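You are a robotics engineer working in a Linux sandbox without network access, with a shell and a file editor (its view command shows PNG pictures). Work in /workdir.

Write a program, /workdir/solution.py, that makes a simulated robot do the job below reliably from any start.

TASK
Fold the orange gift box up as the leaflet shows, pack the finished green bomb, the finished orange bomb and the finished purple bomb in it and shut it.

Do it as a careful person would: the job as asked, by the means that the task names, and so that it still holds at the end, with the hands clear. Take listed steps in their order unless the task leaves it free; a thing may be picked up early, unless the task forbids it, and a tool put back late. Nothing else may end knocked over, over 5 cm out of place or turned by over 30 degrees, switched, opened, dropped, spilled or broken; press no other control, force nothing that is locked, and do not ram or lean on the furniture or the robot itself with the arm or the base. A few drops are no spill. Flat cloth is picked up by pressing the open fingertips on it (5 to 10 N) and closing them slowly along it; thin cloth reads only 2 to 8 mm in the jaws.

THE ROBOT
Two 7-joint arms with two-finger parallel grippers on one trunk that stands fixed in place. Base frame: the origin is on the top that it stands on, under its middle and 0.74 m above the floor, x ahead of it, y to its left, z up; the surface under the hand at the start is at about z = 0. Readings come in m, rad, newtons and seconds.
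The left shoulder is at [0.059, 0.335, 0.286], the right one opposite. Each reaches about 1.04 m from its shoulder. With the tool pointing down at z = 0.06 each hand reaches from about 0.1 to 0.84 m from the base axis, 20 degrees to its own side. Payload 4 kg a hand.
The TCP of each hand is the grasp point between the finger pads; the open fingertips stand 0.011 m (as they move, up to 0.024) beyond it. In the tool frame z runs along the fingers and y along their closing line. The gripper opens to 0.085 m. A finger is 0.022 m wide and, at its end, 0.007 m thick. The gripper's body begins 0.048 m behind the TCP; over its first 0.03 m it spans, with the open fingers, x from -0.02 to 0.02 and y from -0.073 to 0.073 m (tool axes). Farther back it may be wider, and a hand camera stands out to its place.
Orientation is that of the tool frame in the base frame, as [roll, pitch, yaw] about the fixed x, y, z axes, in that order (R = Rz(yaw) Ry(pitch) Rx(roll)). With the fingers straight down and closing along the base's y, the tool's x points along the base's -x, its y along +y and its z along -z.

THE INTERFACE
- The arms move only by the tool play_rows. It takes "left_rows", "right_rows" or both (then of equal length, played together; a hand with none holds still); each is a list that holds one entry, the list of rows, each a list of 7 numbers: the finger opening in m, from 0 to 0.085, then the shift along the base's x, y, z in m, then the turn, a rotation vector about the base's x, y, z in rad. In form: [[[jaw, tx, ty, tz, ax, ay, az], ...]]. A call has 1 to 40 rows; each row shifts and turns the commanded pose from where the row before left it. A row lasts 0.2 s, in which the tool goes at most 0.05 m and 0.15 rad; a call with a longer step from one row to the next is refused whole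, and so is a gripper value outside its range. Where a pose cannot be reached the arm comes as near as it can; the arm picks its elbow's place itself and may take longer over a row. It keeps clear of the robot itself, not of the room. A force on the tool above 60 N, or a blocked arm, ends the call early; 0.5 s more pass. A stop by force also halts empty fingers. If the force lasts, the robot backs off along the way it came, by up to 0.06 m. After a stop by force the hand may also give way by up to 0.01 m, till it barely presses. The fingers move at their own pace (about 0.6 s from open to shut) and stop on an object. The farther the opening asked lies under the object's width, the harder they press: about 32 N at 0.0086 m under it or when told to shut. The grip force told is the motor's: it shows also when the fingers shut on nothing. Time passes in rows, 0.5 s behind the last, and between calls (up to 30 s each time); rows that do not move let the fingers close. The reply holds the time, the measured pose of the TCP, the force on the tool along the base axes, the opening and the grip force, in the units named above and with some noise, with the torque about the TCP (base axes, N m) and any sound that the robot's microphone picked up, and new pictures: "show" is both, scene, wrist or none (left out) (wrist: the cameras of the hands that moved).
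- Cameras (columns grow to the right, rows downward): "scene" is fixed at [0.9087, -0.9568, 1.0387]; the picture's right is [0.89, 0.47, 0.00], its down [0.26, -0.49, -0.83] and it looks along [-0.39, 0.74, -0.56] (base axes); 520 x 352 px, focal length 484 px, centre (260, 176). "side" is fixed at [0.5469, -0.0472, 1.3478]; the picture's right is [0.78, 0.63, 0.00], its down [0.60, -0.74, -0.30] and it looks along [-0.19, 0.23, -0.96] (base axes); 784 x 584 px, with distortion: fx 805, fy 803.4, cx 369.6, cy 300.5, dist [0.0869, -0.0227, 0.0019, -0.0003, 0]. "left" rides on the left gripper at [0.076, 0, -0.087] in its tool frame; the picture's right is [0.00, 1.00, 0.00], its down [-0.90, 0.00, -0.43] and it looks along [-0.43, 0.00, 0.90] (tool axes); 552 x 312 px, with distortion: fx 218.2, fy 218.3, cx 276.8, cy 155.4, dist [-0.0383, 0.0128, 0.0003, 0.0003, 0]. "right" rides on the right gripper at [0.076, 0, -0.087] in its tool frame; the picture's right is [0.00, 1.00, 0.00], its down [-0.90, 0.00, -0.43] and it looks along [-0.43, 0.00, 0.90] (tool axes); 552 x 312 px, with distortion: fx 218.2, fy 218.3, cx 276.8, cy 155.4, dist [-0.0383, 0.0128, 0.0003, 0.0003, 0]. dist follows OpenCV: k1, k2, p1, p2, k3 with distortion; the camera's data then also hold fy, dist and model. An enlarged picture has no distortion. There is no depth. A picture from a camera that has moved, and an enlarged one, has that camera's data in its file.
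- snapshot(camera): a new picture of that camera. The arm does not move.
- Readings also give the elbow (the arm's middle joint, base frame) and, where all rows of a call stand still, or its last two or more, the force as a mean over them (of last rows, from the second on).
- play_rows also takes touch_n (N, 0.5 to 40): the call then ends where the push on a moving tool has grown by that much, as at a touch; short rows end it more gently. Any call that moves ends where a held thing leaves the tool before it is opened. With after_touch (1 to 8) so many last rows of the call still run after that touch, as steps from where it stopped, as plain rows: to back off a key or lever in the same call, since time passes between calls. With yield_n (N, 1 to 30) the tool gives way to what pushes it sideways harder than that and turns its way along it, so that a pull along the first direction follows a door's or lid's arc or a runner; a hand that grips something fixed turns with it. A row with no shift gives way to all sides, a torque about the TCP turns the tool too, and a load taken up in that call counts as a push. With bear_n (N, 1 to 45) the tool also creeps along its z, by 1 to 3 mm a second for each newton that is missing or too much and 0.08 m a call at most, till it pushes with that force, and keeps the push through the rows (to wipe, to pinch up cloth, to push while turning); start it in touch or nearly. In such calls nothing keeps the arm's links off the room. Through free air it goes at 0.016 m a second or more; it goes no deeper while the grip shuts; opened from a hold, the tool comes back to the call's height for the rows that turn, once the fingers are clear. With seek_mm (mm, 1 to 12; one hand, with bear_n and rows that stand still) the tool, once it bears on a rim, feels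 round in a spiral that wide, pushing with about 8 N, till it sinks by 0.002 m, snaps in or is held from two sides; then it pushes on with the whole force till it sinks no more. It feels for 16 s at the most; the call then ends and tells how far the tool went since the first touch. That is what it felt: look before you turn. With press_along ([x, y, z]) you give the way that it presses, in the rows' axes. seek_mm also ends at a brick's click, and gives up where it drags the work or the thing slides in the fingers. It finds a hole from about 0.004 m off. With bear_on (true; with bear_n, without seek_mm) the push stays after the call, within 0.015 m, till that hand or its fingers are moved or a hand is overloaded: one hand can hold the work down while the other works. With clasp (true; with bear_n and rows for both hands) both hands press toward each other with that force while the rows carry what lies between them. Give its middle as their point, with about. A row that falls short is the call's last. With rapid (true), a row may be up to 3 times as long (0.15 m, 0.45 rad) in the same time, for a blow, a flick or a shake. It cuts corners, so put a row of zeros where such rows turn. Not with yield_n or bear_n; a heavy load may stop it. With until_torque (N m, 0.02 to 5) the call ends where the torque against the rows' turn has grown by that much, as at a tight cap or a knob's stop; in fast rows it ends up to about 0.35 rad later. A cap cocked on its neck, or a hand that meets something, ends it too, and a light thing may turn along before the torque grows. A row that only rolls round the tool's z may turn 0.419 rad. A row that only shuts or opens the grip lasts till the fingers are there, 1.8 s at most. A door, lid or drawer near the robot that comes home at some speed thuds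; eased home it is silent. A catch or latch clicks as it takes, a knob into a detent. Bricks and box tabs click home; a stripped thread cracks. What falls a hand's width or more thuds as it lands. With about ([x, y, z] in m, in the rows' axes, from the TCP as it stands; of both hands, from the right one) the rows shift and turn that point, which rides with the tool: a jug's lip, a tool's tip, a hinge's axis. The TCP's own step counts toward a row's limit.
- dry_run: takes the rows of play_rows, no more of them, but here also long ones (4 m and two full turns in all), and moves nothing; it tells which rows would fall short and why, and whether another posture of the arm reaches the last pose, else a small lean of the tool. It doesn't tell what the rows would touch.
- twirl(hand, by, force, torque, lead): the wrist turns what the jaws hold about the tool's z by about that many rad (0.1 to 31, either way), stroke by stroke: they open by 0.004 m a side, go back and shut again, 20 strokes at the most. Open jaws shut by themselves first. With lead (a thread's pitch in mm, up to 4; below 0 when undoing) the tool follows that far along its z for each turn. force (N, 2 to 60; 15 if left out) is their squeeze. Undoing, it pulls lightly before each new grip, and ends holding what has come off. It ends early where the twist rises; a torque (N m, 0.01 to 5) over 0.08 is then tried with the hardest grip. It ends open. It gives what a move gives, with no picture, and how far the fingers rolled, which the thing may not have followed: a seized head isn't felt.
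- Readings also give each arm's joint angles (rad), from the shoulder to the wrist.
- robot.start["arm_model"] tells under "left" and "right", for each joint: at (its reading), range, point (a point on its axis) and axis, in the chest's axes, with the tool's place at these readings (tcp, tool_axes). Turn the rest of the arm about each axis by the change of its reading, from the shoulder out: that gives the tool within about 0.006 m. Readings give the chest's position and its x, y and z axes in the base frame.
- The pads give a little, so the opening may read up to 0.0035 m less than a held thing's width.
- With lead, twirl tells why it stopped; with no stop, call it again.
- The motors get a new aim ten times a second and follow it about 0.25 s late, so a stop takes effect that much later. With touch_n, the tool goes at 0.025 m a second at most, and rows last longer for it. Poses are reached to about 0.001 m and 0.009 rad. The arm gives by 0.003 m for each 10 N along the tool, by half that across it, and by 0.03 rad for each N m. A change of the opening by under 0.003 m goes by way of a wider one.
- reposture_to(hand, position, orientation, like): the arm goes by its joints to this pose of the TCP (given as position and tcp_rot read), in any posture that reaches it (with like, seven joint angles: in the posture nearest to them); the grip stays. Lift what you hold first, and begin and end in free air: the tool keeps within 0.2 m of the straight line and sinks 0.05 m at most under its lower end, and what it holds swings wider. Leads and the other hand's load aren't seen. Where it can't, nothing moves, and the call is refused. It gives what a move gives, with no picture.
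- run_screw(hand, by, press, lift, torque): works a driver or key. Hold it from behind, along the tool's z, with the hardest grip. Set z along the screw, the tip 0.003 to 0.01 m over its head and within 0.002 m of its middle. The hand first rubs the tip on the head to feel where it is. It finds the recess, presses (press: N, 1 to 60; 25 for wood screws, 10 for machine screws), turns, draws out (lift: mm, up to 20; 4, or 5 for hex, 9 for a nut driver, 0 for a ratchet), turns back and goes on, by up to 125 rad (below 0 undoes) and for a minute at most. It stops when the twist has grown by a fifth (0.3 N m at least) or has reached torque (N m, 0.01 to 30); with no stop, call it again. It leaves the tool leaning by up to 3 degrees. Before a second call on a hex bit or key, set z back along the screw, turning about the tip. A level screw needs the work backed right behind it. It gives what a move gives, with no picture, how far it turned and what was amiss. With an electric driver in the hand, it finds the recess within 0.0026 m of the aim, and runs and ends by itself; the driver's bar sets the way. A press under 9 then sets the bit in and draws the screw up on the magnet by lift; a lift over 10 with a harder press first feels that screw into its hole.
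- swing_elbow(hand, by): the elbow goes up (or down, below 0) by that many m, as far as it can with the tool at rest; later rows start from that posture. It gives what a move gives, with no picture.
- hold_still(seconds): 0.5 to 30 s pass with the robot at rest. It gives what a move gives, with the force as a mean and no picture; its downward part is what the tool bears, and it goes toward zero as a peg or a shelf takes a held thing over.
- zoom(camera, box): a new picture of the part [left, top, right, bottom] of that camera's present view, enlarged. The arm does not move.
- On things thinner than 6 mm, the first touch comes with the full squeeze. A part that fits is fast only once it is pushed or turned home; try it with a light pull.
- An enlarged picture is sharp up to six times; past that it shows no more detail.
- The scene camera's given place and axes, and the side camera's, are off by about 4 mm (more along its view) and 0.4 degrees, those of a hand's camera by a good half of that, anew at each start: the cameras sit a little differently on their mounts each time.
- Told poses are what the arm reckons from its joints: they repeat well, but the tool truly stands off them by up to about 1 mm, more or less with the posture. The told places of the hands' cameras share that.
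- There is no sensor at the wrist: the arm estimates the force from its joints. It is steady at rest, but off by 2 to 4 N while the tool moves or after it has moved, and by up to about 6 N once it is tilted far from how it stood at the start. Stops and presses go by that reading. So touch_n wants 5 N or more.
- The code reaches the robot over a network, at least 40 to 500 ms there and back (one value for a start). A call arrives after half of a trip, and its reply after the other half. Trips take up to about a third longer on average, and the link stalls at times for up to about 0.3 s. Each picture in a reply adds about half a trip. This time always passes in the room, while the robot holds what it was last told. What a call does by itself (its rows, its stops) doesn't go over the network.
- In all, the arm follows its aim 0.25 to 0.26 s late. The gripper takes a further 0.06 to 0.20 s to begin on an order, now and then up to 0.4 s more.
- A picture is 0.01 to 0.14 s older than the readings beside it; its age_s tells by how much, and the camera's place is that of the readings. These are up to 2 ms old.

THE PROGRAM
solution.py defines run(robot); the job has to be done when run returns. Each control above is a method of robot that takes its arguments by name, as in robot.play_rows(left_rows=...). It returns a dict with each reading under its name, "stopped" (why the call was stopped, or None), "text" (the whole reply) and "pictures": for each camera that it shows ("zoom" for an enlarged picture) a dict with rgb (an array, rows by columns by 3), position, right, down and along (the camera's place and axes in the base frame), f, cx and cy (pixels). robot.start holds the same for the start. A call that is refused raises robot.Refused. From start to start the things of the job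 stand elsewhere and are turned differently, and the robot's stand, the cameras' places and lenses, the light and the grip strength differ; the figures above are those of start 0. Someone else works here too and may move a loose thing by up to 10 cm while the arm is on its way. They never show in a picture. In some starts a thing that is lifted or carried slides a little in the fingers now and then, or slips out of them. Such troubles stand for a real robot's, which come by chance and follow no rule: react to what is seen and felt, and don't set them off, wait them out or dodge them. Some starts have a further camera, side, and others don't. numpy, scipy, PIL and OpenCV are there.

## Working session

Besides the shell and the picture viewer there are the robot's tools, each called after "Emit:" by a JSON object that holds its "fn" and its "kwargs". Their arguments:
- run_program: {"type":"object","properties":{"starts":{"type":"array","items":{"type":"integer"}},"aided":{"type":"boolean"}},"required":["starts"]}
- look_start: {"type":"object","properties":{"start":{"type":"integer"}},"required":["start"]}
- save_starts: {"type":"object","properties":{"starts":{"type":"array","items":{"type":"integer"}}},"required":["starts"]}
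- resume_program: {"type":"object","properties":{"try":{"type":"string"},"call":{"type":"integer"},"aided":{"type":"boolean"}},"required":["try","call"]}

Start 0 reads:
clock: 0.0
left_position: [0.3965, 0.5089, 0.3397]
left_tcp_rot: [3.142, 0.0, 3.141]
left_contact_force: [0.0, 0.0, 0.0]
left_moment: [0.0, 0.0, 0.0]
left_finger_gap: 0.0852
left_grip_force: 0.0
left_joint angles: [-0.096, 0.171, 0.482, 1.58, -0.079, 1.41, -2.559]
left_elbow: [0.1337, 0.343, 0.7]
right_position: [0.3718, 0.0602, 0.2449]
right_tcp_rot: [-3.14, 0.0, 3.14]
right_contact_force: [0.0, 0.0, 0.0]
right_moment: [0.0, 0.0, 0.0]
right_finger_gap: 0.0852
right_grip_force: 0.0
right_joint angles: [0.906, 0.499, 0.017, 1.396, -0.009, 1.246, 2.253]
right_elbow: [0.189, -0.1749, 0.6549]
chest position: [0.0, 0.0001, 0.2859]
chest axes: [[1.0, -0.0002, 0.0], [0.0002, 1.0, 0.0], [0.0, 0.0, 1.0]]
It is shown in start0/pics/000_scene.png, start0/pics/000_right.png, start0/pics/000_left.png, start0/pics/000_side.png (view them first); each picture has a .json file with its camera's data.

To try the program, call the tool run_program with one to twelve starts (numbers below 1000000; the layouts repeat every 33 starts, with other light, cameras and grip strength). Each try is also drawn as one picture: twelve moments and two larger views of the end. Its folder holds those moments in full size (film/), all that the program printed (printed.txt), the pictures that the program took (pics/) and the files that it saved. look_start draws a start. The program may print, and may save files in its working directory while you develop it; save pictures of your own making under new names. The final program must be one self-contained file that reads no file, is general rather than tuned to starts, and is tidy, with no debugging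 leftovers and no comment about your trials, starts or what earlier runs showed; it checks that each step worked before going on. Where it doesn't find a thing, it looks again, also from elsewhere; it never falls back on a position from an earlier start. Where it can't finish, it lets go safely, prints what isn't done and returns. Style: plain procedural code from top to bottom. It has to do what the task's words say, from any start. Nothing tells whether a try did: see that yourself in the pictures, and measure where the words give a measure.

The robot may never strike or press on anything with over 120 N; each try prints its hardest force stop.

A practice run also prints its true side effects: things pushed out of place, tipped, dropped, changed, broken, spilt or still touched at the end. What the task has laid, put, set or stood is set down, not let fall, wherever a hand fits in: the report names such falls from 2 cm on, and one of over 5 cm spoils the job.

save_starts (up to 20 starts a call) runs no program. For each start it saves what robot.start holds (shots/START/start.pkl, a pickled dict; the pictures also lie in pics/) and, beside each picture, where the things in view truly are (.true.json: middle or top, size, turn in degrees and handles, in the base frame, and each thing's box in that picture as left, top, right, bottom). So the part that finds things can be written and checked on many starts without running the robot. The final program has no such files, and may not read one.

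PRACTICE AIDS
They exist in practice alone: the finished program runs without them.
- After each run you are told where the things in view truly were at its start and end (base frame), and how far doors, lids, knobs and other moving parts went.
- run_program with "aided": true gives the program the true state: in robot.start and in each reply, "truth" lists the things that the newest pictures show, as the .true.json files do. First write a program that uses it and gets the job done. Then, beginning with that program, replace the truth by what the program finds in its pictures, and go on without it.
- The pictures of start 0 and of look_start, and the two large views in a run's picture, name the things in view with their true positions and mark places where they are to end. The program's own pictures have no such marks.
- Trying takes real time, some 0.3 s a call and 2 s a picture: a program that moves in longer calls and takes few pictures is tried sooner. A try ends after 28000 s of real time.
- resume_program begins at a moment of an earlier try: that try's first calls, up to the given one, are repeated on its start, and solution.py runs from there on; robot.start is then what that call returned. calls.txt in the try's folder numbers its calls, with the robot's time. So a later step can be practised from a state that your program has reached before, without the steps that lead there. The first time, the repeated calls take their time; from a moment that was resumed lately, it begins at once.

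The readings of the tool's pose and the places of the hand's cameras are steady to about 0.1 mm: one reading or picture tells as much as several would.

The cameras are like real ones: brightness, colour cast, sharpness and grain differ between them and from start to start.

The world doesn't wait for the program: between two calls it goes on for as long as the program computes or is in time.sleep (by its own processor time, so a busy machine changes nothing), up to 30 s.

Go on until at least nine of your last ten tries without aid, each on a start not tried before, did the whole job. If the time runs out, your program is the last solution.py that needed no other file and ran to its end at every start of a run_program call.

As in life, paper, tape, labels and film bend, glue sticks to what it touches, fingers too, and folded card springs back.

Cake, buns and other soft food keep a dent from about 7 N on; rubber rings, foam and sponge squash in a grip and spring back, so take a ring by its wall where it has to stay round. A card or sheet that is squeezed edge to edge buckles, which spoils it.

```bash
cd /workdir; ls -laR . | head -60; cat start0/pics/*.json; nproc; free -g; python3 -V
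```

```text
.:
total 16
drwxr-xr-x  4 agent agent 4096 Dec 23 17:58 .
drwxr-xr-x 22 root  root  4096 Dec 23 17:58 ..
drwxr-xr-x  2 agent agent 4096 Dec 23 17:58 pics
drwxr-xr-x  3 agent agent 4096 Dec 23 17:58 start0

./pics:
total 8
drwxr-xr-x 2 agent agent 4096 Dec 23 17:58 .
drwxr-xr-x 4 agent agent 4096 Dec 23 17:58 ..

./start0:
total 12
drwxr-xr-x 3 agent agent 4096 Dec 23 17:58 .
drwxr-xr-x 4 agent agent 4096 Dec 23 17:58 ..
drwxr-xr-x 2 agent agent 4096 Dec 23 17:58 pics

./start0/pics:
total 1436
drwxr-xr-x 2 agent agent   4096 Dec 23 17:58 .
drwxr-xr-x 3 agent agent   4096 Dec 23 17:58 ..
-rw-r--r-- 1 agent agent    273 Jan  1  1970 000_left.json
-rw-r--r-- 1 agent agent 238206 Jan  1  1970 000_left.png
-rw-r--r-- 1 agent agent    274 Jan  1  1970 000_right.json
-rw-r--r-- 1 agent agent 268481 Jan  1  1970 000_right.png
-rw-r--r-- 1 agent agent    196 Jan  1  1970 000_scene.json
-rw-r--r-- 1 agent agent 295688 Jan  1  1970 000_scene.png
-rw-r--r-- 1 agent agent    276 Jan  1  1970 000_side.json
-rw-r--r-- 1 agent agent 631848 Jan  1  1970 000_side.png
{"position": [0.3203, 0.5085, 0.4261], "right": [0.0005, 1.0, 0.0011], "down": [0.9034, -0.0009, 0.4288], "along": [0.4288, 0.0007, -0.9034], "f": 218.2, "cx": 276.8, "cy": 155.4, "fy": 218.3, "dist": [-0.0383, 0.0128, 0.0003, 0.0003, 0], "model": "radial", "age_s": 0.128}{"position": [0.2961, 0.0602, 0.332], "right": [0.0015, 1.0, -0.0007], "down": [0.9033, -0.0011, 0.4291], "along": [0.4291, -0.0013, -0.9033], "f": 218.2, "cx": 276.8, "cy": 155.4, "fy": 218.3, "dist": [-0.0383, 0.0128, 0.0003, 0.0003, 0], "model": "radial", "age_s": 0.128}{"position": [0.9087, -0.9568, 1.0387], "right": [0.8851, 0.4654, 0.0], "down": [0.2585, -0.4917, -0.8315], "along": [-0.387, 0.736, -0.5555], "f": 483.6, "cx": 260.0, "cy": 176.0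, "age_s": 0.101}{"position": [0.5469, -0.0472, 1.3478], "right": [0.7778, 0.6285, 0.0], "down": [0.6004, -0.743, -0.2958], "along": [-0.1859, 0.2301, -0.9553], "f": 805.0, "cx": 369.6, "cy": 300.5, "fy": 803.4, "dist": [0.0869, -0.0227, 0.0019, -0.0003, 0], "model": "radial", "age_s": 0.117}2
               total        used        free      shared  buff/cache   available
Mem:               3           0           3           0           0           3
Swap:              0           0           0
Python 3.13.15
```

View /workdir/start0/pics/000_scene.png

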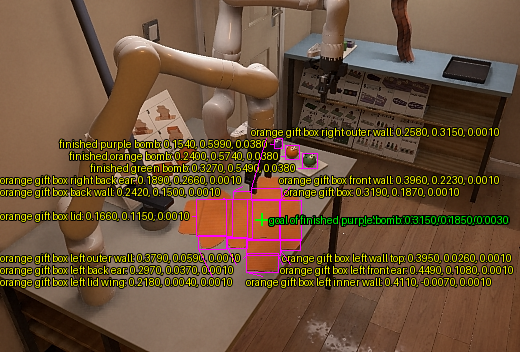

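View /workdir/start0/pics/000_side.png

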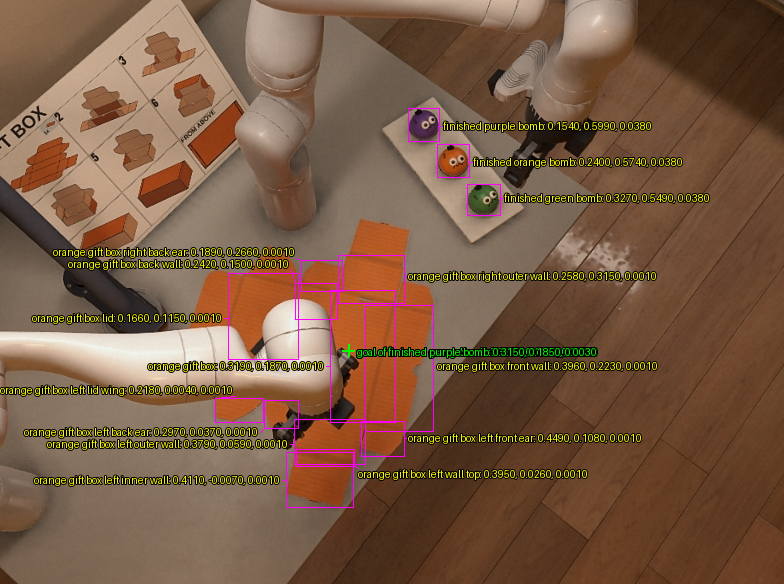

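View /workdir/start0/pics/000_right.png

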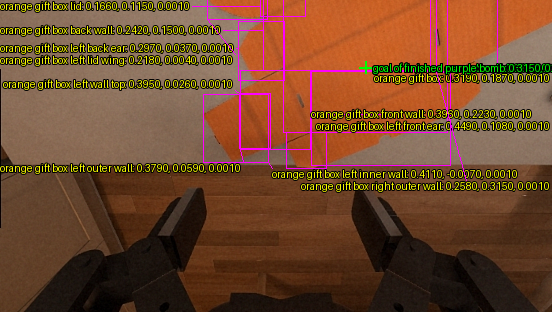

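View /workdir/start0/pics/000_left.png

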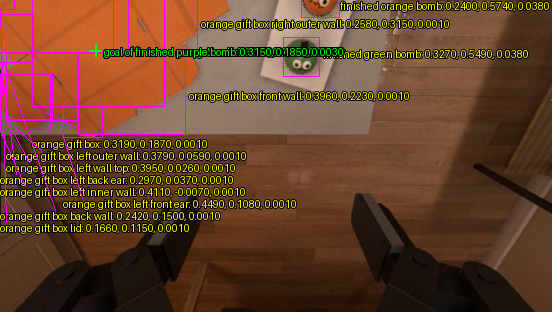

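Emit:
{"fn": "save_starts", "kwargs": {"starts": [0,1,2,3,4,5,6,7,8,9,10,11,12,13,14,15,16,17,18,19]}}

```text
shots/0: start.pkl, pics/000_scene.true.json, pics/000_right.true.json, pics/000_left.true.json, pics/000_side.true.json
shots/1: start.pkl, pics/000_scene.true.json, pics/000_right.true.json, pics/000_left.true.json, pics/000_side.true.json
shots/2: start.pkl, pics/000_scene.true.json, pics/000_right.true.json, pics/000_left.true.json, pics/000_side.true.json
shots/3: start.pkl, pics/000_scene.true.json, pics/000_right.true.json, pics/000_left.true.json, pics/000_side.true.json
shots/4: start.pkl, pics/000_scene.true.json, pics/000_right.true.json, pics/000_left.true.json, pics/000_side.true.json
shots/5: start.pkl, pics/000_scene.true.json, pics/000_right.true.json, pics/000_left.true.json, pics/000_side.true.json
shots/6: start.pkl, pics/000_scene.true.json, pics/000_right.true.json, pics/000_left.true.json, pics/000_side.true.json
shots/7: start.pkl, pics/000_scene.true.json, pics/000_right.true.json, pics/000_left.true.json, pics/000_side.true.json
shots/8: start.pkl, pics/000_scene.true.json, pics/000_right.true.json, pics/000_left.true.json, pics/000_side.true.json
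shots/9: start.pkl, pics/000_scene.true.json, pics/000_right.true.json, pics/000_left.true.json, pics/000_side.true.json
shots/10: start.pkl, pics/000_scene.true.json, pics/000_right.true.json, pics/000_left.true.json, pics/000_side.true.json
shots/11: start.pkl, pics/000_scene.true.json, pics/000_right.true.json, pics/000_left.true.json, pics/000_side.true.json
shots/12: start.pkl, pics/000_scene.true.json, pics/000_right.true.json, pics/000_left.true.json, pics/000_side.true.json
shots/13: start.pkl, pics/000_scene.true.json, pics/000_right.true.json, pics/000_left.true.json, pics/000_side.true.json
shots/14: start.pkl, pics/000_scene.true.json, pics/000_right.true.json, pics/000_left.true.json, pics/000_side.true.json
shots/15: start.pkl, pics/000_scene.true.json, pics/000_right.true.json, pics/000_left.true.json, pics/000_side.true.json
shots/16: start.pkl, pics/000_scene.true.json, pics/000_right.true.json, pics/000_left.true.json, pics/000_side.true.json
shots/17: start.pkl, pics/000_scene.true.json, pics/000_right.true.json, pics/000_left.true.json, pics/000_side.true.json
shots/18: start.pkl, pics/000_scene.true.json, pics/000_right.true.json, pics/000_left.true.json, pics/000_side.true.json
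shots/19: start.pkl, pics/000_scene.true.json, pics/000_right.true.json, pics/000_left.true.json, pics/000_side.true.json
```

```bash
cd /workdir; ls -R shots | head -40; cat shots/0/pics/*side*.true.json; pip list 2>/dev/null
```

```text
shots:
0
1
10
11
12
13
14
15
16
17
18
19
2
3
4
5
6
7
8
9

shots/0:
pics
start.pkl

shots/0/pics:
000_left.json
000_left.png
000_left.true.json
000_right.json
000_right.png
000_right.true.json
000_scene.json
000_scene.png
000_scene.true.json
000_side.json
000_side.png
000_side.true.json

{"time_s": 0.0, "things": [{"name": "orange gift box", "centre": [0.319, 0.187, 0.001], "size": [0.214, 0.102, 0.002], "yaw": 115.0, "tilt": 0, "foot_top_z": [0.0, 0.003], "box": [330, 290, 395, 422]}, {"name": "finished green bomb", "centre": [0.327, 0.549, 0.038], "size": [0.056, 0.056, 0.052], "yaw": 84.0, "tilt": 0, "foot_top_z": [0.012, 0.064], "box": [467, 184, 500, 215]}, {"name": "orange gift box inside", "top": [0.315, 0.185, 0.003], "size": [0.172, 0.076], "yaw": 115.0}, {"name": "finished orange bomb", "centre": [0.24, 0.574, 0.038], "size": [0.056, 0.056, 0.052], "yaw": 62.0, "tilt": 0, "foot_top_z": [0.012, 0.064], "box": [437, 144, 469, 177]}, {"name": "finished purple bomb", "centre": [0.154, 0.599, 0.038], "size": [0.056, 0.056, 0.052], "yaw": 79.0, "tilt": 0, "foot_top_z": [0.012, 0.064], "box": [408, 108, 439, 141]}, {"name": "orange gift box left outer wall", "centre": [0.379, 0.059, 0.001], "moves": "turns", "axis": [-0.9, -0.43, 0.0], "pivot": [0.365, 0.09, 0.001], "now": -0.0, "shut_open": [90.0, 0.0], "box": [294, 419, 365, 464]}, {"name": "orange gift box left wall top", "centre": [0.395, 0.026, 0.001], "moves": "turns", "axis": [-0.9, -0.43, 0.0], "pivot": [0.394, 0.028, 0.001], "now": -0.0, "shut_open": [90.0, 0.0], "box": [296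, 449, 354, 466]}, {"name": "orange gift box left back ear", "centre": [0.297, 0.037, 0.001], "handles": [[0.308, 0.023, 0.001]], "moves": "turns", "axis": [-0.9, -0.43, 0.0], "pivot": [0.286, 0.056, 0.001], "now": 0.0, "shut_open": [90.0, 0.0], "box": [264, 400, 298, 428]}, {"name": "orange gift box left inner wall", "centre": [0.411, -0.007, 0.001], "handles": [[0.422, -0.031, 0.001]], "moves": "turns", "axis": [-0.9, -0.43, 0.0], "pivot": [0.396, 0.023, 0.001], "now": -0.0, "shut_open": [90.0, 0.0], "box": [286, 452, 353, 507]}, {"name": "orange gift box left front ear", "centre": [0.449, 0.108, 0.001], "handles": [[0.453, 0.092, 0.001]], "moves": "turns", "axis": [-0.9, -0.43, 0.0], "pivot": [0.441, 0.13, 0.001], "now": -0.0, "shut_open": [90.0, 0.0], "box": [361, 421, 404, 456]}, {"name": "orange gift box back wall", "centre": [0.242, 0.15, 0.001], "moves": "turns", "axis": [-0.43, 0.9, 0.0], "pivot": [0.273, 0.165, 0.001], "now": -0.0, "shut_open": [90.0, 0.0], "box": [295, 283, 337, 319]}, {"name": "orange gift box left lid wing", "centre": [0.218, 0.004, 0.001], "handles": [[0.221, -0.024, 0.001]], "moves": "turns", "axis": [-0.9, -0.43, 0.0], "pivot": [0.208, 0.027, 0.001], "now": 0.0, "shut_open": [90.0, 0.0], "box": [215, 398, 263, 422]}, {"name": "orange gift box front wall", "centre": [0.396, 0.223, 0.001], "moves": "turns", "axis": [0.43, -0.9, 0.0], "pivot": [0.365, 0.209, 0.001], "now": 0.0, "shut_open": [90.0, 0.0], "box": [365, 305, 433, 431]}, {"name": "orange gift box lid", "centre": [0.166, 0.115, 0.001], "moves": "turns", "axis": [-0.43, 0.9, 0.0], "pivot": [0.211, 0.136, 0.001], "now": -0.0, "shut_open": [90.0, 0.0], "box": [228, 273, 298, 359]}, {"name": "orange gift box right back ear", "centre": [0.189, 0.266, 0.001], "handles": [[0.185, 0.282,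 0.001]], "moves": "turns", "axis": [0.9, 0.43, 0.0], "pivot": [0.197, 0.244, 0.001], "now": 0.0, "shut_open": [90.0, 0.0], "box": [301, 260, 342, 291]}, {"name": "orange gift box right outer wall", "centre": [0.258, 0.315, 0.001], "moves": "turns", "axis": [0.9, 0.43, 0.0], "pivot": [0.273, 0.284, 0.001], "now": -0.0, "shut_open": [90.0, 0.0], "box": [338, 255, 404, 303]}]}
```

```bash
cd /workdir; cat > show_true.py <<'E'
import json,sys,glob
for s in sys.argv[1:]:
    d={}
    for f in glob.glob(f'shots/{s}/pics/*.true.json'):
        for t in json.load(open(f))['things']:
            t.pop('box',None); d[t['name']]=t
    print('START',s)
    for k in sorted(d): print('  ',d[k])
E
python3 show_true.py 0 1 2; python3 -c "
import pickle,pprint
d=pickle.load(open('shots/0/start.pkl','rb'))
for k,v in d.items():
    if k=='pictures':
        for c,p in v.items(): print(c,{a:(b if a!='rgb' else b.shape) for a,b in p.items()})
    else: print(k,v)
"; python3 -c "import mujoco" ; python3 -c "import matplotlib"; python3 -c "import cv2,scipy,numpy;print(cv2.__version__,scipy.__version__,numpy.__version__)"
```

```text
START 0
   {'name': 'finished green bomb', 'centre': [0.327, 0.549, 0.038], 'size': [0.056, 0.056, 0.052], 'yaw': 84.0, 'tilt': 0, 'foot_top_z': [0.012, 0.064]}
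   {'name': 'finished orange bomb', 'centre': [0.24, 0.574, 0.038], 'size': [0.056, 0.056, 0.052], 'yaw': 62.0, 'tilt': 0, 'foot_top_z': [0.012, 0.064]}
   {'name': 'finished purple bomb', 'centre': [0.154, 0.599, 0.038], 'size': [0.056, 0.056, 0.052], 'yaw': 79.0, 'tilt': 0, 'foot_top_z': [0.012, 0.064]}
   {'name': 'orange gift box', 'centre': [0.319, 0.187, 0.001], 'size': [0.214, 0.102, 0.002], 'yaw': 115.0, 'tilt': 0, 'foot_top_z': [0.0, 0.003]}
   {'name': 'orange gift box back wall', 'centre': [0.242, 0.15, 0.001], 'moves': 'turns', 'axis': [-0.43, 0.9, 0.0], 'pivot': [0.273, 0.165, 0.001], 'now': -0.0, 'shut_open': [90.0, 0.0]}
   {'name': 'orange gift box front wall', 'centre': [0.396, 0.223, 0.001], 'moves': 'turns', 'axis': [0.43, -0.9, 0.0], 'pivot': [0.365, 0.209, 0.001], 'now': 0.0, 'shut_open': [90.0, 0.0]}
   {'name': 'orange gift box inside', 'top': [0.315, 0.185, 0.003], 'size': [0.172, 0.076], 'yaw': 115.0}
   {'name': 'orange gift box left back ear', 'centre': [0.297, 0.037, 0.001], 'handles': [[0.308, 0.023, 0.001]], 'moves': 'turns', 'axis': [-0.9, -0.43, 0.0], 'pivot': [0.286, 0.056, 0.001], 'now': 0.0, 'shut_open': [90.0, 0.0]}
   {'name': 'orange gift box left front ear', 'centre': [0.449, 0.108, 0.001], 'handles': [[0.453, 0.092, 0.001]], 'moves': 'turns', 'axis': [-0.9, -0.43, 0.0], 'pivot': [0.441, 0.13, 0.001], 'now': -0.0, 'shut_open': [90.0, 0.0]}
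   {'name': 'orange gift box left inner wall', 'centre': [0.411, -0.007, 0.001], 'handles': [[0.422, -0.031, 0.001]], 'moves': 'turns', 'axis': [-0.9, -0.43, 0.0], 'pivot': [0.396, 0.023, 0.001], 'now': -0.0, 'shut_open': [90.0, 0.0]}
   {'name': 'orange gift box left lid wing', 'centre': [0.218, 0.004, 0.001], 'handles': [[0.221, -0.024, 0.001]], 'moves': 'turns', 'axis': [-0.9, -0.43, 0.0], 'pivot': [0.208, 0.027, 0.001], 'now': 0.0, 'shut_open': [90.0, 0.0]}
   {'name': 'orange gift box left outer wall', 'centre': [0.379, 0.059, 0.001], 'moves': 'turns', 'axis': [-0.9, -0.43, 0.0], 'pivot': [0.365, 0.09, 0.001], 'now': -0.0, 'shut_open': [90.0, 0.0]}
   {'name': 'orange gift box left wall top', 'centre': [0.395, 0.026, 0.001], 'moves': 'turns', 'axis': [-0.9, -0.43, 0.0], 'pivot': [0.394, 0.028, 0.001], 'now': -0.0, 'shut_open': [90.0, 0.0]}
   {'name': 'orange gift box lid', 'centre': [0.166, 0.115, 0.001], 'moves': 'turns', 'axis': [-0.43, 0.9, 0.0], 'pivot': [0.211, 0.136, 0.001], 'now': -0.0, 'shut_open': [90.0, 0.0]}
   {'name': 'orange gift box right back ear', 'centre': [0.189, 0.266, 0.001], 'handles': [[0.185, 0.282, 0.001]], 'moves': 'turns', 'axis': [0.9, 0.43, 0.0], 'pivot': [0.197, 0.244, 0.001], 'now': 0.0, 'shut_open': [90.0, 0.0]}
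   {'name': 'orange gift box right outer wall', 'centre': [0.258, 0.315, 0.001], 'moves': 'turns', 'axis': [0.9, 0.43, 0.0], 'pivot': [0.273, 0.284, 0.001], 'now': -0.0, 'shut_open': [90.0, 0.0]}
START 1
   {'name': 'finished green bomb', 'centre': [0.276, 0.148, 0.038], 'size': [0.056, 0.056, 0.052], 'yaw': 32.0, 'tilt': 0, 'foot_top_z': [0.012, 0.064]}
   {'name': 'finished orange bomb', 'centre': [0.242, 0.231, 0.038], 'size': [0.056, 0.056, 0.052], 'yaw': 10.0, 'tilt': 0, 'foot_top_z': [0.012, 0.064]}
   {'name': 'finished purple bomb', 'centre': [0.208, 0.314, 0.038], 'size': [0.056, 0.056, 0.052], 'yaw': 27.0, 'tilt': 0, 'foot_top_z': [0.012, 0.064]}
   {'name': 'gift board', 'centre': [0.242, 0.231, 0.006], 'size': [0.12, 0.28, 0.012], 'yaw': 22.0, 'tilt': 0, 'foot_top_z': [0.0, 0.012]}
   {'name': 'orange gift box', 'centre': [0.263, -0.156, 0.001], 'size': [0.214, 0.102, 0.002], 'yaw': 58.0, 'tilt': 0, 'foot_top_z': [0.0, 0.003]}
   {'name': 'orange gift box back wall', 'centre': [0.19, -0.111, 0.001], 'moves': 'turns', 'axis': [0.52, 0.85, 0.0], 'pivot': [0.219, -0.129, 0.001], 'now': -0.0, 'shut_open': [90.0, 0.0]}
   {'name': 'orange gift box front wall', 'centre': [0.335, -0.201, 0.001], 'moves': 'turns', 'axis': [-0.52, -0.85, 0.0], 'pivot': [0.306, -0.183, 0.001], 'now': 0.0, 'shut_open': [90.0, 0.0]}
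   {'name': 'orange gift box inside', 'top': [0.259, -0.154, 0.003], 'size': [0.172, 0.076], 'yaw': 58.0}
   {'name': 'orange gift box left front ear', 'centre': [0.268, -0.308, 0.001], 'handles': [[0.256, -0.32, 0.001]], 'moves': 'turns', 'axis': [-0.85, 0.52, 0.0], 'pivot': [0.282, -0.29, 0.001], 'now': -0.0, 'shut_open': [90.0, 0.0]}
   {'name': 'orange gift box right back ear', 'centre': [0.258, -0.004, 0.001], 'handles': [[0.269, 0.008, 0.001]], 'moves': 'turns', 'axis': [0.85, -0.52, 0.0], 'pivot': [0.244, -0.022, 0.001], 'now': 0.0, 'shut_open': [90.0, 0.0]}
   {'name': 'orange gift box right front ear', 'centre': [0.401, -0.092, 0.001], 'handles': [[0.406, -0.076, 0.001]], 'moves': 'turns', 'axis': [0.85, -0.52, 0.0], 'pivot': [0.391, -0.112, 0.001], 'now': -0.0, 'shut_open': [90.0, 0.0]}
   {'name': 'orange gift box right inner wall', 'centre': [0.375, 0.027, 0.001], 'handles': [[0.389, 0.049, 0.001]], 'moves': 'turns', 'axis': [0.85, -0.52, 0.0], 'pivot': [0.358, -0.002, 0.001], 'now': -0.0, 'shut_open': [90.0, 0.0]}
   {'name': 'orange gift box right lid wing', 'centre': [0.183, 0.037, 0.001], 'handles': [[0.189, 0.065, 0.001]], 'moves': 'turns', 'axis': [0.85, -0.52, 0.0], 'pivot': [0.17, 0.015, 0.001], 'now': 0.0, 'shut_open': [90.0, 0.0]}
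   {'name': 'orange gift box right outer wall', 'centre': [0.337, -0.035, 0.001], 'moves': 'turns', 'axis': [0.85, -0.52, 0.0], 'pivot': [0.319, -0.065, 0.001], 'now': -0.0, 'shut_open': [90.0, 0.0]}
   {'name': 'orange gift box right wall top', 'centre': [0.356, -0.004, 0.001], 'moves': 'turns', 'axis': [0.85, -0.52, 0.0], 'pivot': [0.355, -0.006, 0.001], 'now': -0.0, 'shut_open': [90.0, 0.0]}
START 2
   {'name': 'finished green bomb', 'centre': [0.176, 0.159, 0.038], 'size': [0.056, 0.056, 0.052], 'yaw': -68.0, 'tilt': 0, 'foot_top_z': [0.012, 0.064]}
   {'name': 'finished orange bomb', 'centre': [0.264, 0.177, 0.038], 'size': [0.056, 0.056, 0.052], 'yaw': -90.0, 'tilt': 0, 'foot_top_z': [0.012, 0.064]}
   {'name': 'finished purple bomb', 'centre': [0.352, 0.196, 0.038], 'size': [0.056, 0.056, 0.052], 'yaw': -73.0, 'tilt': 0, 'foot_top_z': [0.012, 0.064]}
   {'name': 'gift board', 'centre': [0.264, 0.177, 0.006], 'size': [0.12, 0.28, 0.012], 'yaw': -78.0, 'tilt': 0, 'foot_top_z': [0.0, 0.012]}
   {'name': 'orange gift box', 'centre': [0.229, -0.287, 0.001], 'size': [0.214, 0.102, 0.002], 'yaw': 95.0, 'tilt': 0, 'foot_top_z': [0.0, 0.003]}
   {'name': 'orange gift box front wall', 'centre': [0.314, -0.28, 0.001], 'moves': 'turns', 'axis': [0.08, -1.0, 0.0], 'pivot': [0.28, -0.283, 0.001], 'now': 0.0, 'shut_open': [90.0, 0.0]}
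   {'name': 'orange gift box inside', 'top': [0.225, -0.287, 0.003], 'size': [0.172, 0.076], 'yaw': 95.0}
   {'name': 'orange gift box left back ear', 'centre': [0.155, -0.42, 0.001], 'handles': [[0.16, -0.436, 0.001]], 'moves': 'turns', 'axis': [-1.0, -0.08, 0.0], 'pivot': [0.151, -0.397, 0.001], 'now': 0.0, 'shut_open': [90.0, 0.0]}
   {'name': 'orange gift box left front ear', 'centre': [0.323, -0.406, 0.001], 'handles': [[0.32, -0.423, 0.001]], 'moves': 'turns', 'axis': [-1.0, -0.08, 0.0], 'pivot': [0.323, -0.384, 0.001], 'now': -0.0, 'shut_open': [90.0, 0.0]}
   {'name': 'orange gift box left inner wall', 'centre': [0.246, -0.501, 0.001], 'handles': [[0.248, -0.527, 0.001]], 'moves': 'turns', 'axis': [-1.0, -0.08, 0.0], 'pivot': [0.243, -0.468, 0.001], 'now': -0.0, 'shut_open': [90.0, 0.0]}
   {'name': 'orange gift box left outer wall', 'centre': [0.24, -0.428, 0.001], 'moves': 'turns', 'axis': [-1.0, -0.08, 0.0], 'pivot': [0.237, -0.393, 0.001], 'now': -0.0, 'shut_open': [90.0, 0.0]}
   {'name': 'orange gift box left wall top', 'centre': [0.243, -0.465, 0.001], 'moves': 'turns', 'axis': [-1.0, -0.08, 0.0], 'pivot': [0.243, -0.462, 0.001], 'now': -0.0, 'shut_open': [90.0, 0.0]}
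   {'name': 'orange gift box right front ear', 'centre': [0.302, -0.154, 0.001], 'handles': [[0.297, -0.137, 0.001]], 'moves': 'turns', 'axis': [1.0, 0.08, 0.0], 'pivot': [0.306, -0.176, 0.001], 'now': -0.0, 'shut_open': [90.0, 0.0]}
   {'name': 'orange gift box right inner wall', 'centre': [0.212, -0.073, 0.001], 'handles': [[0.21, -0.046, 0.001]], 'moves': 'turns', 'axis': [1.0, 0.08, 0.0], 'pivot': [0.214, -0.106, 0.001], 'now': -0.0, 'shut_open': [90.0, 0.0]}
   {'name': 'orange gift box right outer wall', 'centre': [0.217, -0.146, 0.001], 'moves': 'turns', 'axis': [1.0, 0.08, 0.0], 'pivot': [0.22, -0.18, 0.001], 'now': -0.0, 'shut_open': [90.0, 0.0]}
   {'name': 'orange gift box right wall top', 'centre': [0.214, -0.109, 0.001], 'moves': 'turns', 'axis': [1.0, 0.08, 0.0], 'pivot': [0.215, -0.112, 0.001], 'now': -0.0, 'shut_open': [90.0, 0.0]}
stopped None
text clock: 0.0
left_position: [0.3965, 0.5089, 0.3397]
left_tcp_rot: [3.142, 0.0, 3.141]
left_contact_force: [0.0, 0.0, 0.0]
left_moment: [0.0, 0.0, 0.0]
left_finger_gap: 0.0852
left_grip_force: 0.0
left_joint angles: [-0.096, 0.171, 0.482, 1.58, -0.079, 1.41, -2.559]
left_elbow: [0.1337, 0.343, 0.7]
right_position: [0.3718, 0.0602, 0.2449]
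right_tcp_rot: [-3.14, 0.0, 3.14]
right_contact_force: [0.0, 0.0, 0.0]
right_moment: [0.0, 0.0, 0.0]
right_finger_gap: 0.0852
right_grip_force: 0.0
right_joint angles: [0.906, 0.499, 0.017, 1.396, -0.009, 1.246, 2.253]
right_elbow: [0.189, -0.1749, 0.6549]
chest position: [0.0, 0.0001, 0.2859]
chest axes: [[1.0, -0.0002, 0.0], [0.0002, 1.0, 0.0], [0.0, 0.0, 1.0]]
clock 0.0
left_position [0.3965, 0.5089, 0.3397]
left_tcp_rot [3.142, 0.0, 3.141]
left_contact_force [0.0, 0.0, 0.0]
left_moment [0.0, 0.0, 0.0]
left_finger_gap 0.0852
left_grip_force 0.0
left_joint angles [-0.096, 0.171, 0.482, 1.58, -0.079, 1.41, -2.559]
left_elbow [0.1337, 0.343, 0.7]
right_position [0.3718, 0.0602, 0.2449]
right_tcp_rot [-3.14, 0.0, 3.14]
right_contact_force [0.0, 0.0, 0.0]
right_moment [0.0, 0.0, 0.0]
right_finger_gap 0.0852
right_grip_force 0.0
right_joint angles [0.906, 0.499, 0.017, 1.396, -0.009, 1.246, 2.253]
right_elbow [0.189, -0.1749, 0.6549]
chest position [0.0, 0.0001, 0.2859]
chest axes [[1.0, -0.0002, 0.0], [0.0002, 1.0, 0.0], [0.0, 0.0, 1.0]]
scene {'position': array([ 0.9087, -0.9568,  1.0387]), 'right': array([0.8851, 0.4654, 0.    ]), 'down': array([ 0.2585, -0.4917, -0.8315]), 'along': array([-0.387 ,  0.736 , -0.5555]), 'f': 483.6, 'cx': 260.0, 'cy': 176.0, 'age_s': 0.101, 'rgb': (352, 520, 3)}
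right {'position': array([0.2961, 0.0602, 0.332 ]), 'right': array([ 1.5e-03,  1.0e+00, -7.0e-04]), 'down': array([ 0.9033, -0.0011,  0.4291]), 'along': array([ 0.4291, -0.0013, -0.9033]), 'f': 218.2, 'cx': 276.8, 'cy': 155.4, 'fy': 218.3, 'dist': array([-0.0383,  0.0128,  0.0003,  0.0003,  0.    ]), 'model': 'radial', 'age_s': 0.128, 'rgb': (312, 552, 3)}
left {'position': array([0.3203, 0.5085, 0.4261]), 'right': array([5.0e-04, 1.0e+00, 1.1e-03]), 'down': array([ 9.034e-01, -9.000e-04,  4.288e-01]), 'along': array([ 4.288e-01,  7.000e-04, -9.034e-01]), 'f': 218.2, 'cx': 276.8, 'cy': 155.4, 'fy': 218.3, 'dist': array([-0.0383,  0.0128,  0.0003,  0.0003,  0.    ]), 'model': 'radial', 'age_s': 0.128, 'rgb': (312, 552, 3)}
side {'position': array([ 0.5469, -0.0472,  1.3478]), 'right': array([0.7778, 0.6285, 0.    ]), 'down': array([ 0.6004, -0.743 , -0.2958]), 'along': array([-0.1859,  0.2301, -0.9553]), 'f': 805.0, 'cx': 369.6, 'cy': 300.5, 'fy': 803.4, 'dist': array([ 0.0869, -0.0227,  0.0019, -0.0003,  0.    ]), 'model': 'radial', 'age_s': 0.117, 'rgb': (584, 784, 3)}
arm_model {'left': {'at': [-0.09582, 0.17157, 0.48101, 1.579, -0.07941, 1.41023, -2.55813], 'range': [[-3.05433, 3.05433], [-2.19911, 2.19911], [-3.05433, 3.05433], [0.03491, 2.53073], [-3.05433, 3.05433], [-2.04204, 2.04204], [-3.05433, 3.05433]], 'point': [[0.06, 0.33, -0.1283], [0.0595, 0.3354, 0.0], [0.0946, 0.3451, 0.2073], [0.1338, 0.3432, 0.4141], [0.309, 0.4513, 0.3804], [0.3963, 0.5087, 0.3635], [0.3964, 0.5087, 0.196]], 'axis': [[0.0, 0.0, -1.0], [-0.0957, 0.9954, 0.0], [0.17, 0.0163, 0.9853], [-0.5386, 0.8388, 0.079], [0.8238, 0.544, -0.1595], [-0.551, 0.8345, 0.0007], [0.0, 0.0009, -1.0]], 'slides': [False, False, False, False, False, False, False], 'tcp': [0.3964, 0.5089, 0.054], 'tool_axes':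 [[-1.0, 0.0, 0.0], [0.0, 1.0, 0.0009], [0.0, 0.0009, -1.0]]}, 'right': {'at': [0.906, 0.50004, 0.01798, 1.39661, -0.00838, 1.24564, 2.25322], 'range': [[-3.05433, 3.05433], [-2.19911, 2.19911], [-3.05433, 3.05433], [0.03491, 2.53073], [-3.05433, 3.05433], [-2.04204, 2.04204], [-3.05433, 3.05433]], 'point': [[0.06, -0.33, -0.1283], [0.0642, -0.3333, 0.0], [0.1315, -0.2579, 0.1847], [0.1888, -0.1745, 0.3692], [0.3085, -0.0174, 0.3025], [0.3718, 0.0606, 0.2686], [0.3717, 0.0605, 0.1011]], 'axis': [[0.0, 0.0, 1.0], [-0.787, 0.6169, 0.0], [-0.2958, -0.3773, -0.8776], [-0.7771, 0.6293, -0.0086], [-0.5984, -0.7346, 0.32], [-0.7755, 0.6314, -0.0007], [-0.0002, 0.0009, 1.0]], 'slides': [False, False, False, False, False, False, False], 'tcp': [0.3717, 0.0604, -0.0409], 'tool_axes': [[-1.0, 0.0009, -0.0002], [0.0009, 1.0, -0.0009], [0.0002, -0.0009, -1.0]]}}
4.12.0 1.16.1 2.3.5Traceback (most recent call last):
  File "<string>", line 1, in <module>
    import matplotlib
ModuleNotFoundError: No module named 'matplotlib'
```

```bash
cd /workdir; mkdir -p v; cat > mont.py <<'E'
import cv2,sys,numpy as np
def mont(files,out,cols=3,scale=1.0,labels=None):
    ims=[cv2.imread(f) if isinstance(f,str) else f for f in files]
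    h=max(i.shape[0] for i in ims); w=max(i.shape[1] for i in ims)
    rows=(len(ims)+cols-1)//cols
    M=np.zeros((rows*h,cols*w,3),np.uint8)
    for k,i in enumerate(ims):
        i=i.copy()
        lab=labels[k] if labels else (files[k][-28:] if isinstance(files[k],str) else str(k))
        cv2.putText(i,lab,(3,14),0,0.45,(0,255,255),1)
        M[(k//cols)*h:(k//cols)*h+i.shape[0],(k%cols)*w:(k%cols)*w+i.shape[1]]=i
    if scale!=1: M=cv2.resize(M,None,fx=scale,fy=scale,interpolation=cv2.INTER_AREA if scale<1 else cv2.INTER_CUBIC)
    cv2.imwrite(out,M)
if __name__=='__main__':
    mont(sys.argv[4:],sys.argv[1],int(sys.argv[2]),float(sys.argv[3]))
E
python3 mont.py v/a.png 3 0.8 shots/{0,1,2,3,4,5,6,7,8}/pics/000_side.png; python3 mont.py v/b.png 4 0.9 shots/{0,1,2,3,4,5,6,7,8,9,10,11}/pics/000_scene.png
```

```text
(no output)
```

View /workdir/v/a.png

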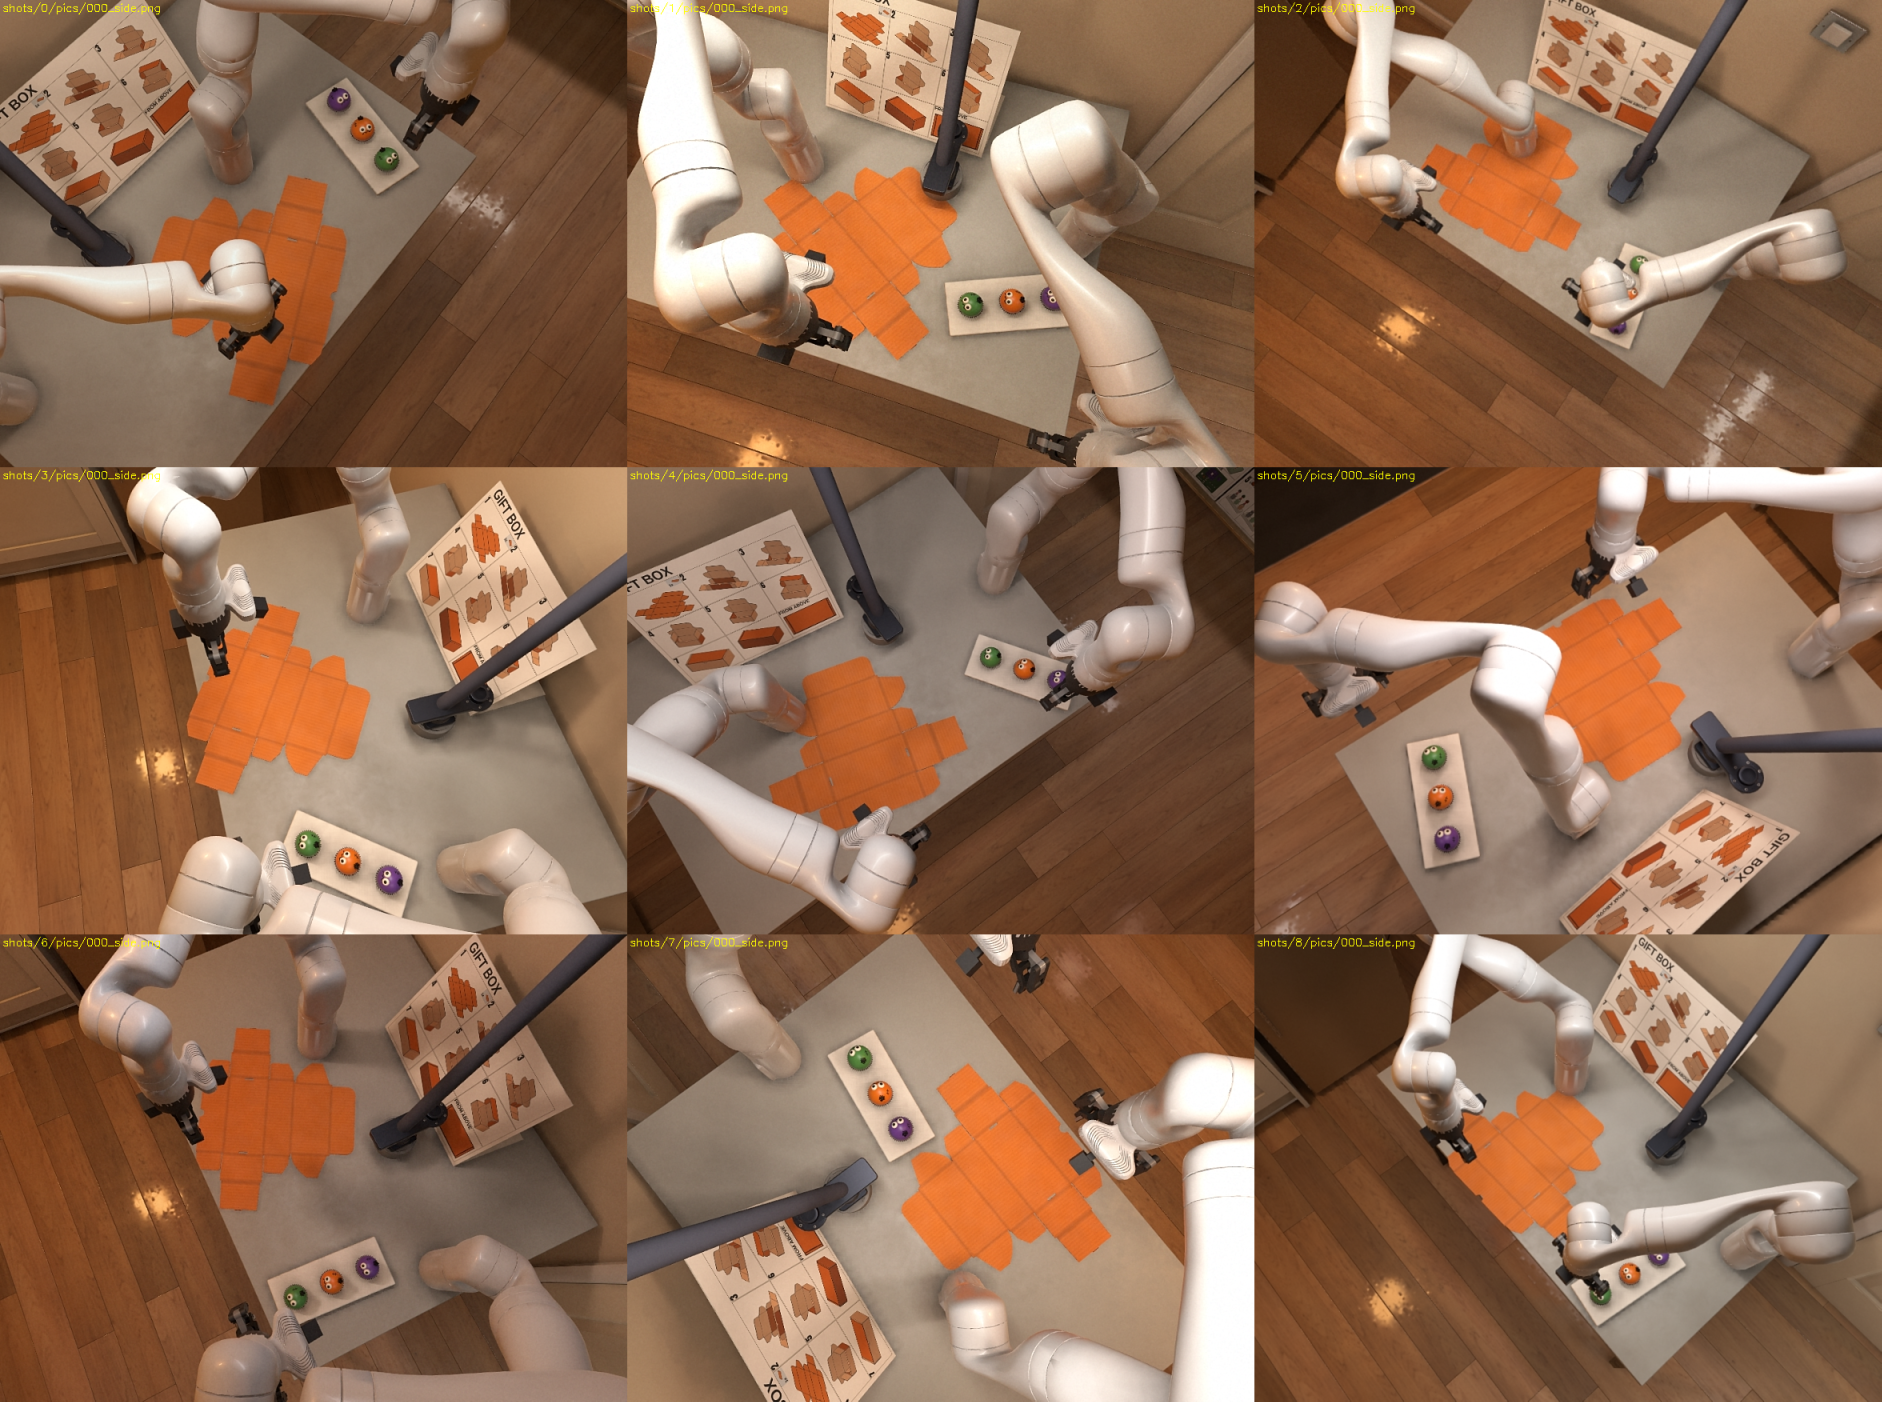

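View /workdir/v/b.png

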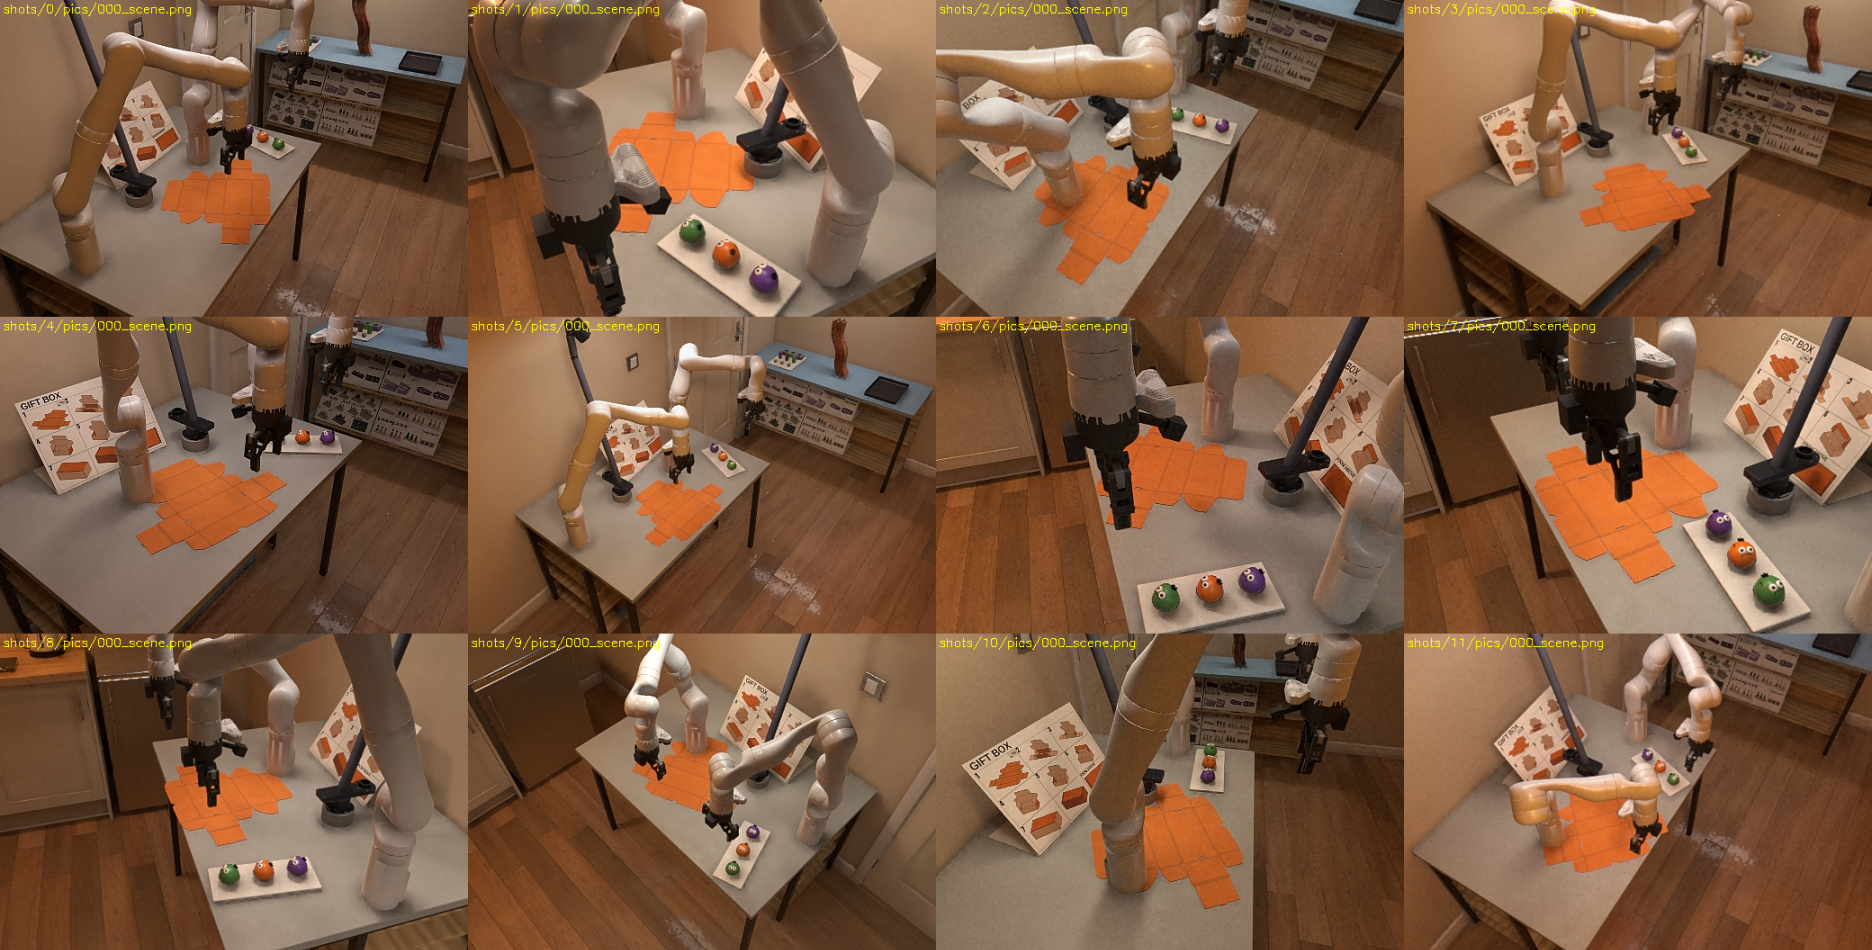

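Emit:
{"fn": "save_starts", "kwargs": {"starts": [20,21,22,23,24,25,26,27,28,29,30,31,32,33,34,35,36,37,38,39]}}

```text
shots/20: start.pkl, pics/000_scene.true.json, pics/000_right.true.json, pics/000_left.true.json, pics/000_side.true.json
shots/21: start.pkl, pics/000_scene.true.json, pics/000_right.true.json, pics/000_left.true.json, pics/000_side.true.json
shots/22: start.pkl, pics/000_scene.true.json, pics/000_right.true.json, pics/000_left.true.json, pics/000_side.true.json
shots/23: start.pkl, pics/000_scene.true.json, pics/000_right.true.json, pics/000_left.true.json, pics/000_side.true.json
shots/24: start.pkl, pics/000_scene.true.json, pics/000_right.true.json, pics/000_left.true.json, pics/000_side.true.json
shots/25: start.pkl, pics/000_scene.true.json, pics/000_right.true.json, pics/000_left.true.json, pics/000_side.true.json
shots/26: start.pkl, pics/000_scene.true.json, pics/000_right.true.json, pics/000_left.true.json, pics/000_side.true.json
shots/27: start.pkl, pics/000_scene.true.json, pics/000_right.true.json, pics/000_left.true.json, pics/000_side.true.json
shots/28: start.pkl, pics/000_scene.true.json, pics/000_right.true.json, pics/000_left.true.json, pics/000_side.true.json
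shots/29: start.pkl, pics/000_scene.true.json, pics/000_right.true.json, pics/000_left.true.json, pics/000_side.true.json
shots/30: start.pkl, pics/000_scene.true.json, pics/000_right.true.json, pics/000_left.true.json, pics/000_side.true.json
shots/31: start.pkl, pics/000_scene.true.json, pics/000_right.true.json, pics/000_left.true.json, pics/000_side.true.json
shots/32: start.pkl, pics/000_scene.true.json, pics/000_right.true.json, pics/000_left.true.json, pics/000_side.true.json
shots/33: start.pkl, pics/000_scene.true.json, pics/000_right.true.json, pics/000_left.true.json, pics/000_side.true.json
shots/34: start.pkl, pics/000_scene.true.json, pics/000_right.true.json, pics/000_left.true.json, pics/000_side.true.json
shots/35: start.pkl, pics/000_scene.true.json, pics/000_right.true.json, pics/000_left.true.json, pics/000_side.true.json
shots/36: start.pkl, pics/000_scene.true.json, pics/000_right.true.json, pics/000_left.true.json, pics/000_side.true.json
shots/37: start.pkl, pics/000_scene.true.json, pics/000_right.true.json, pics/000_left.true.json, pics/000_side.true.json
shots/38: start.pkl, pics/000_scene.true.json, pics/000_right.true.json, pics/000_left.true.json, pics/000_side.true.json
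shots/39: start.pkl, pics/000_scene.true.json, pics/000_right.true.json, pics/000_left.true.json, pics/000_side.true.json
```

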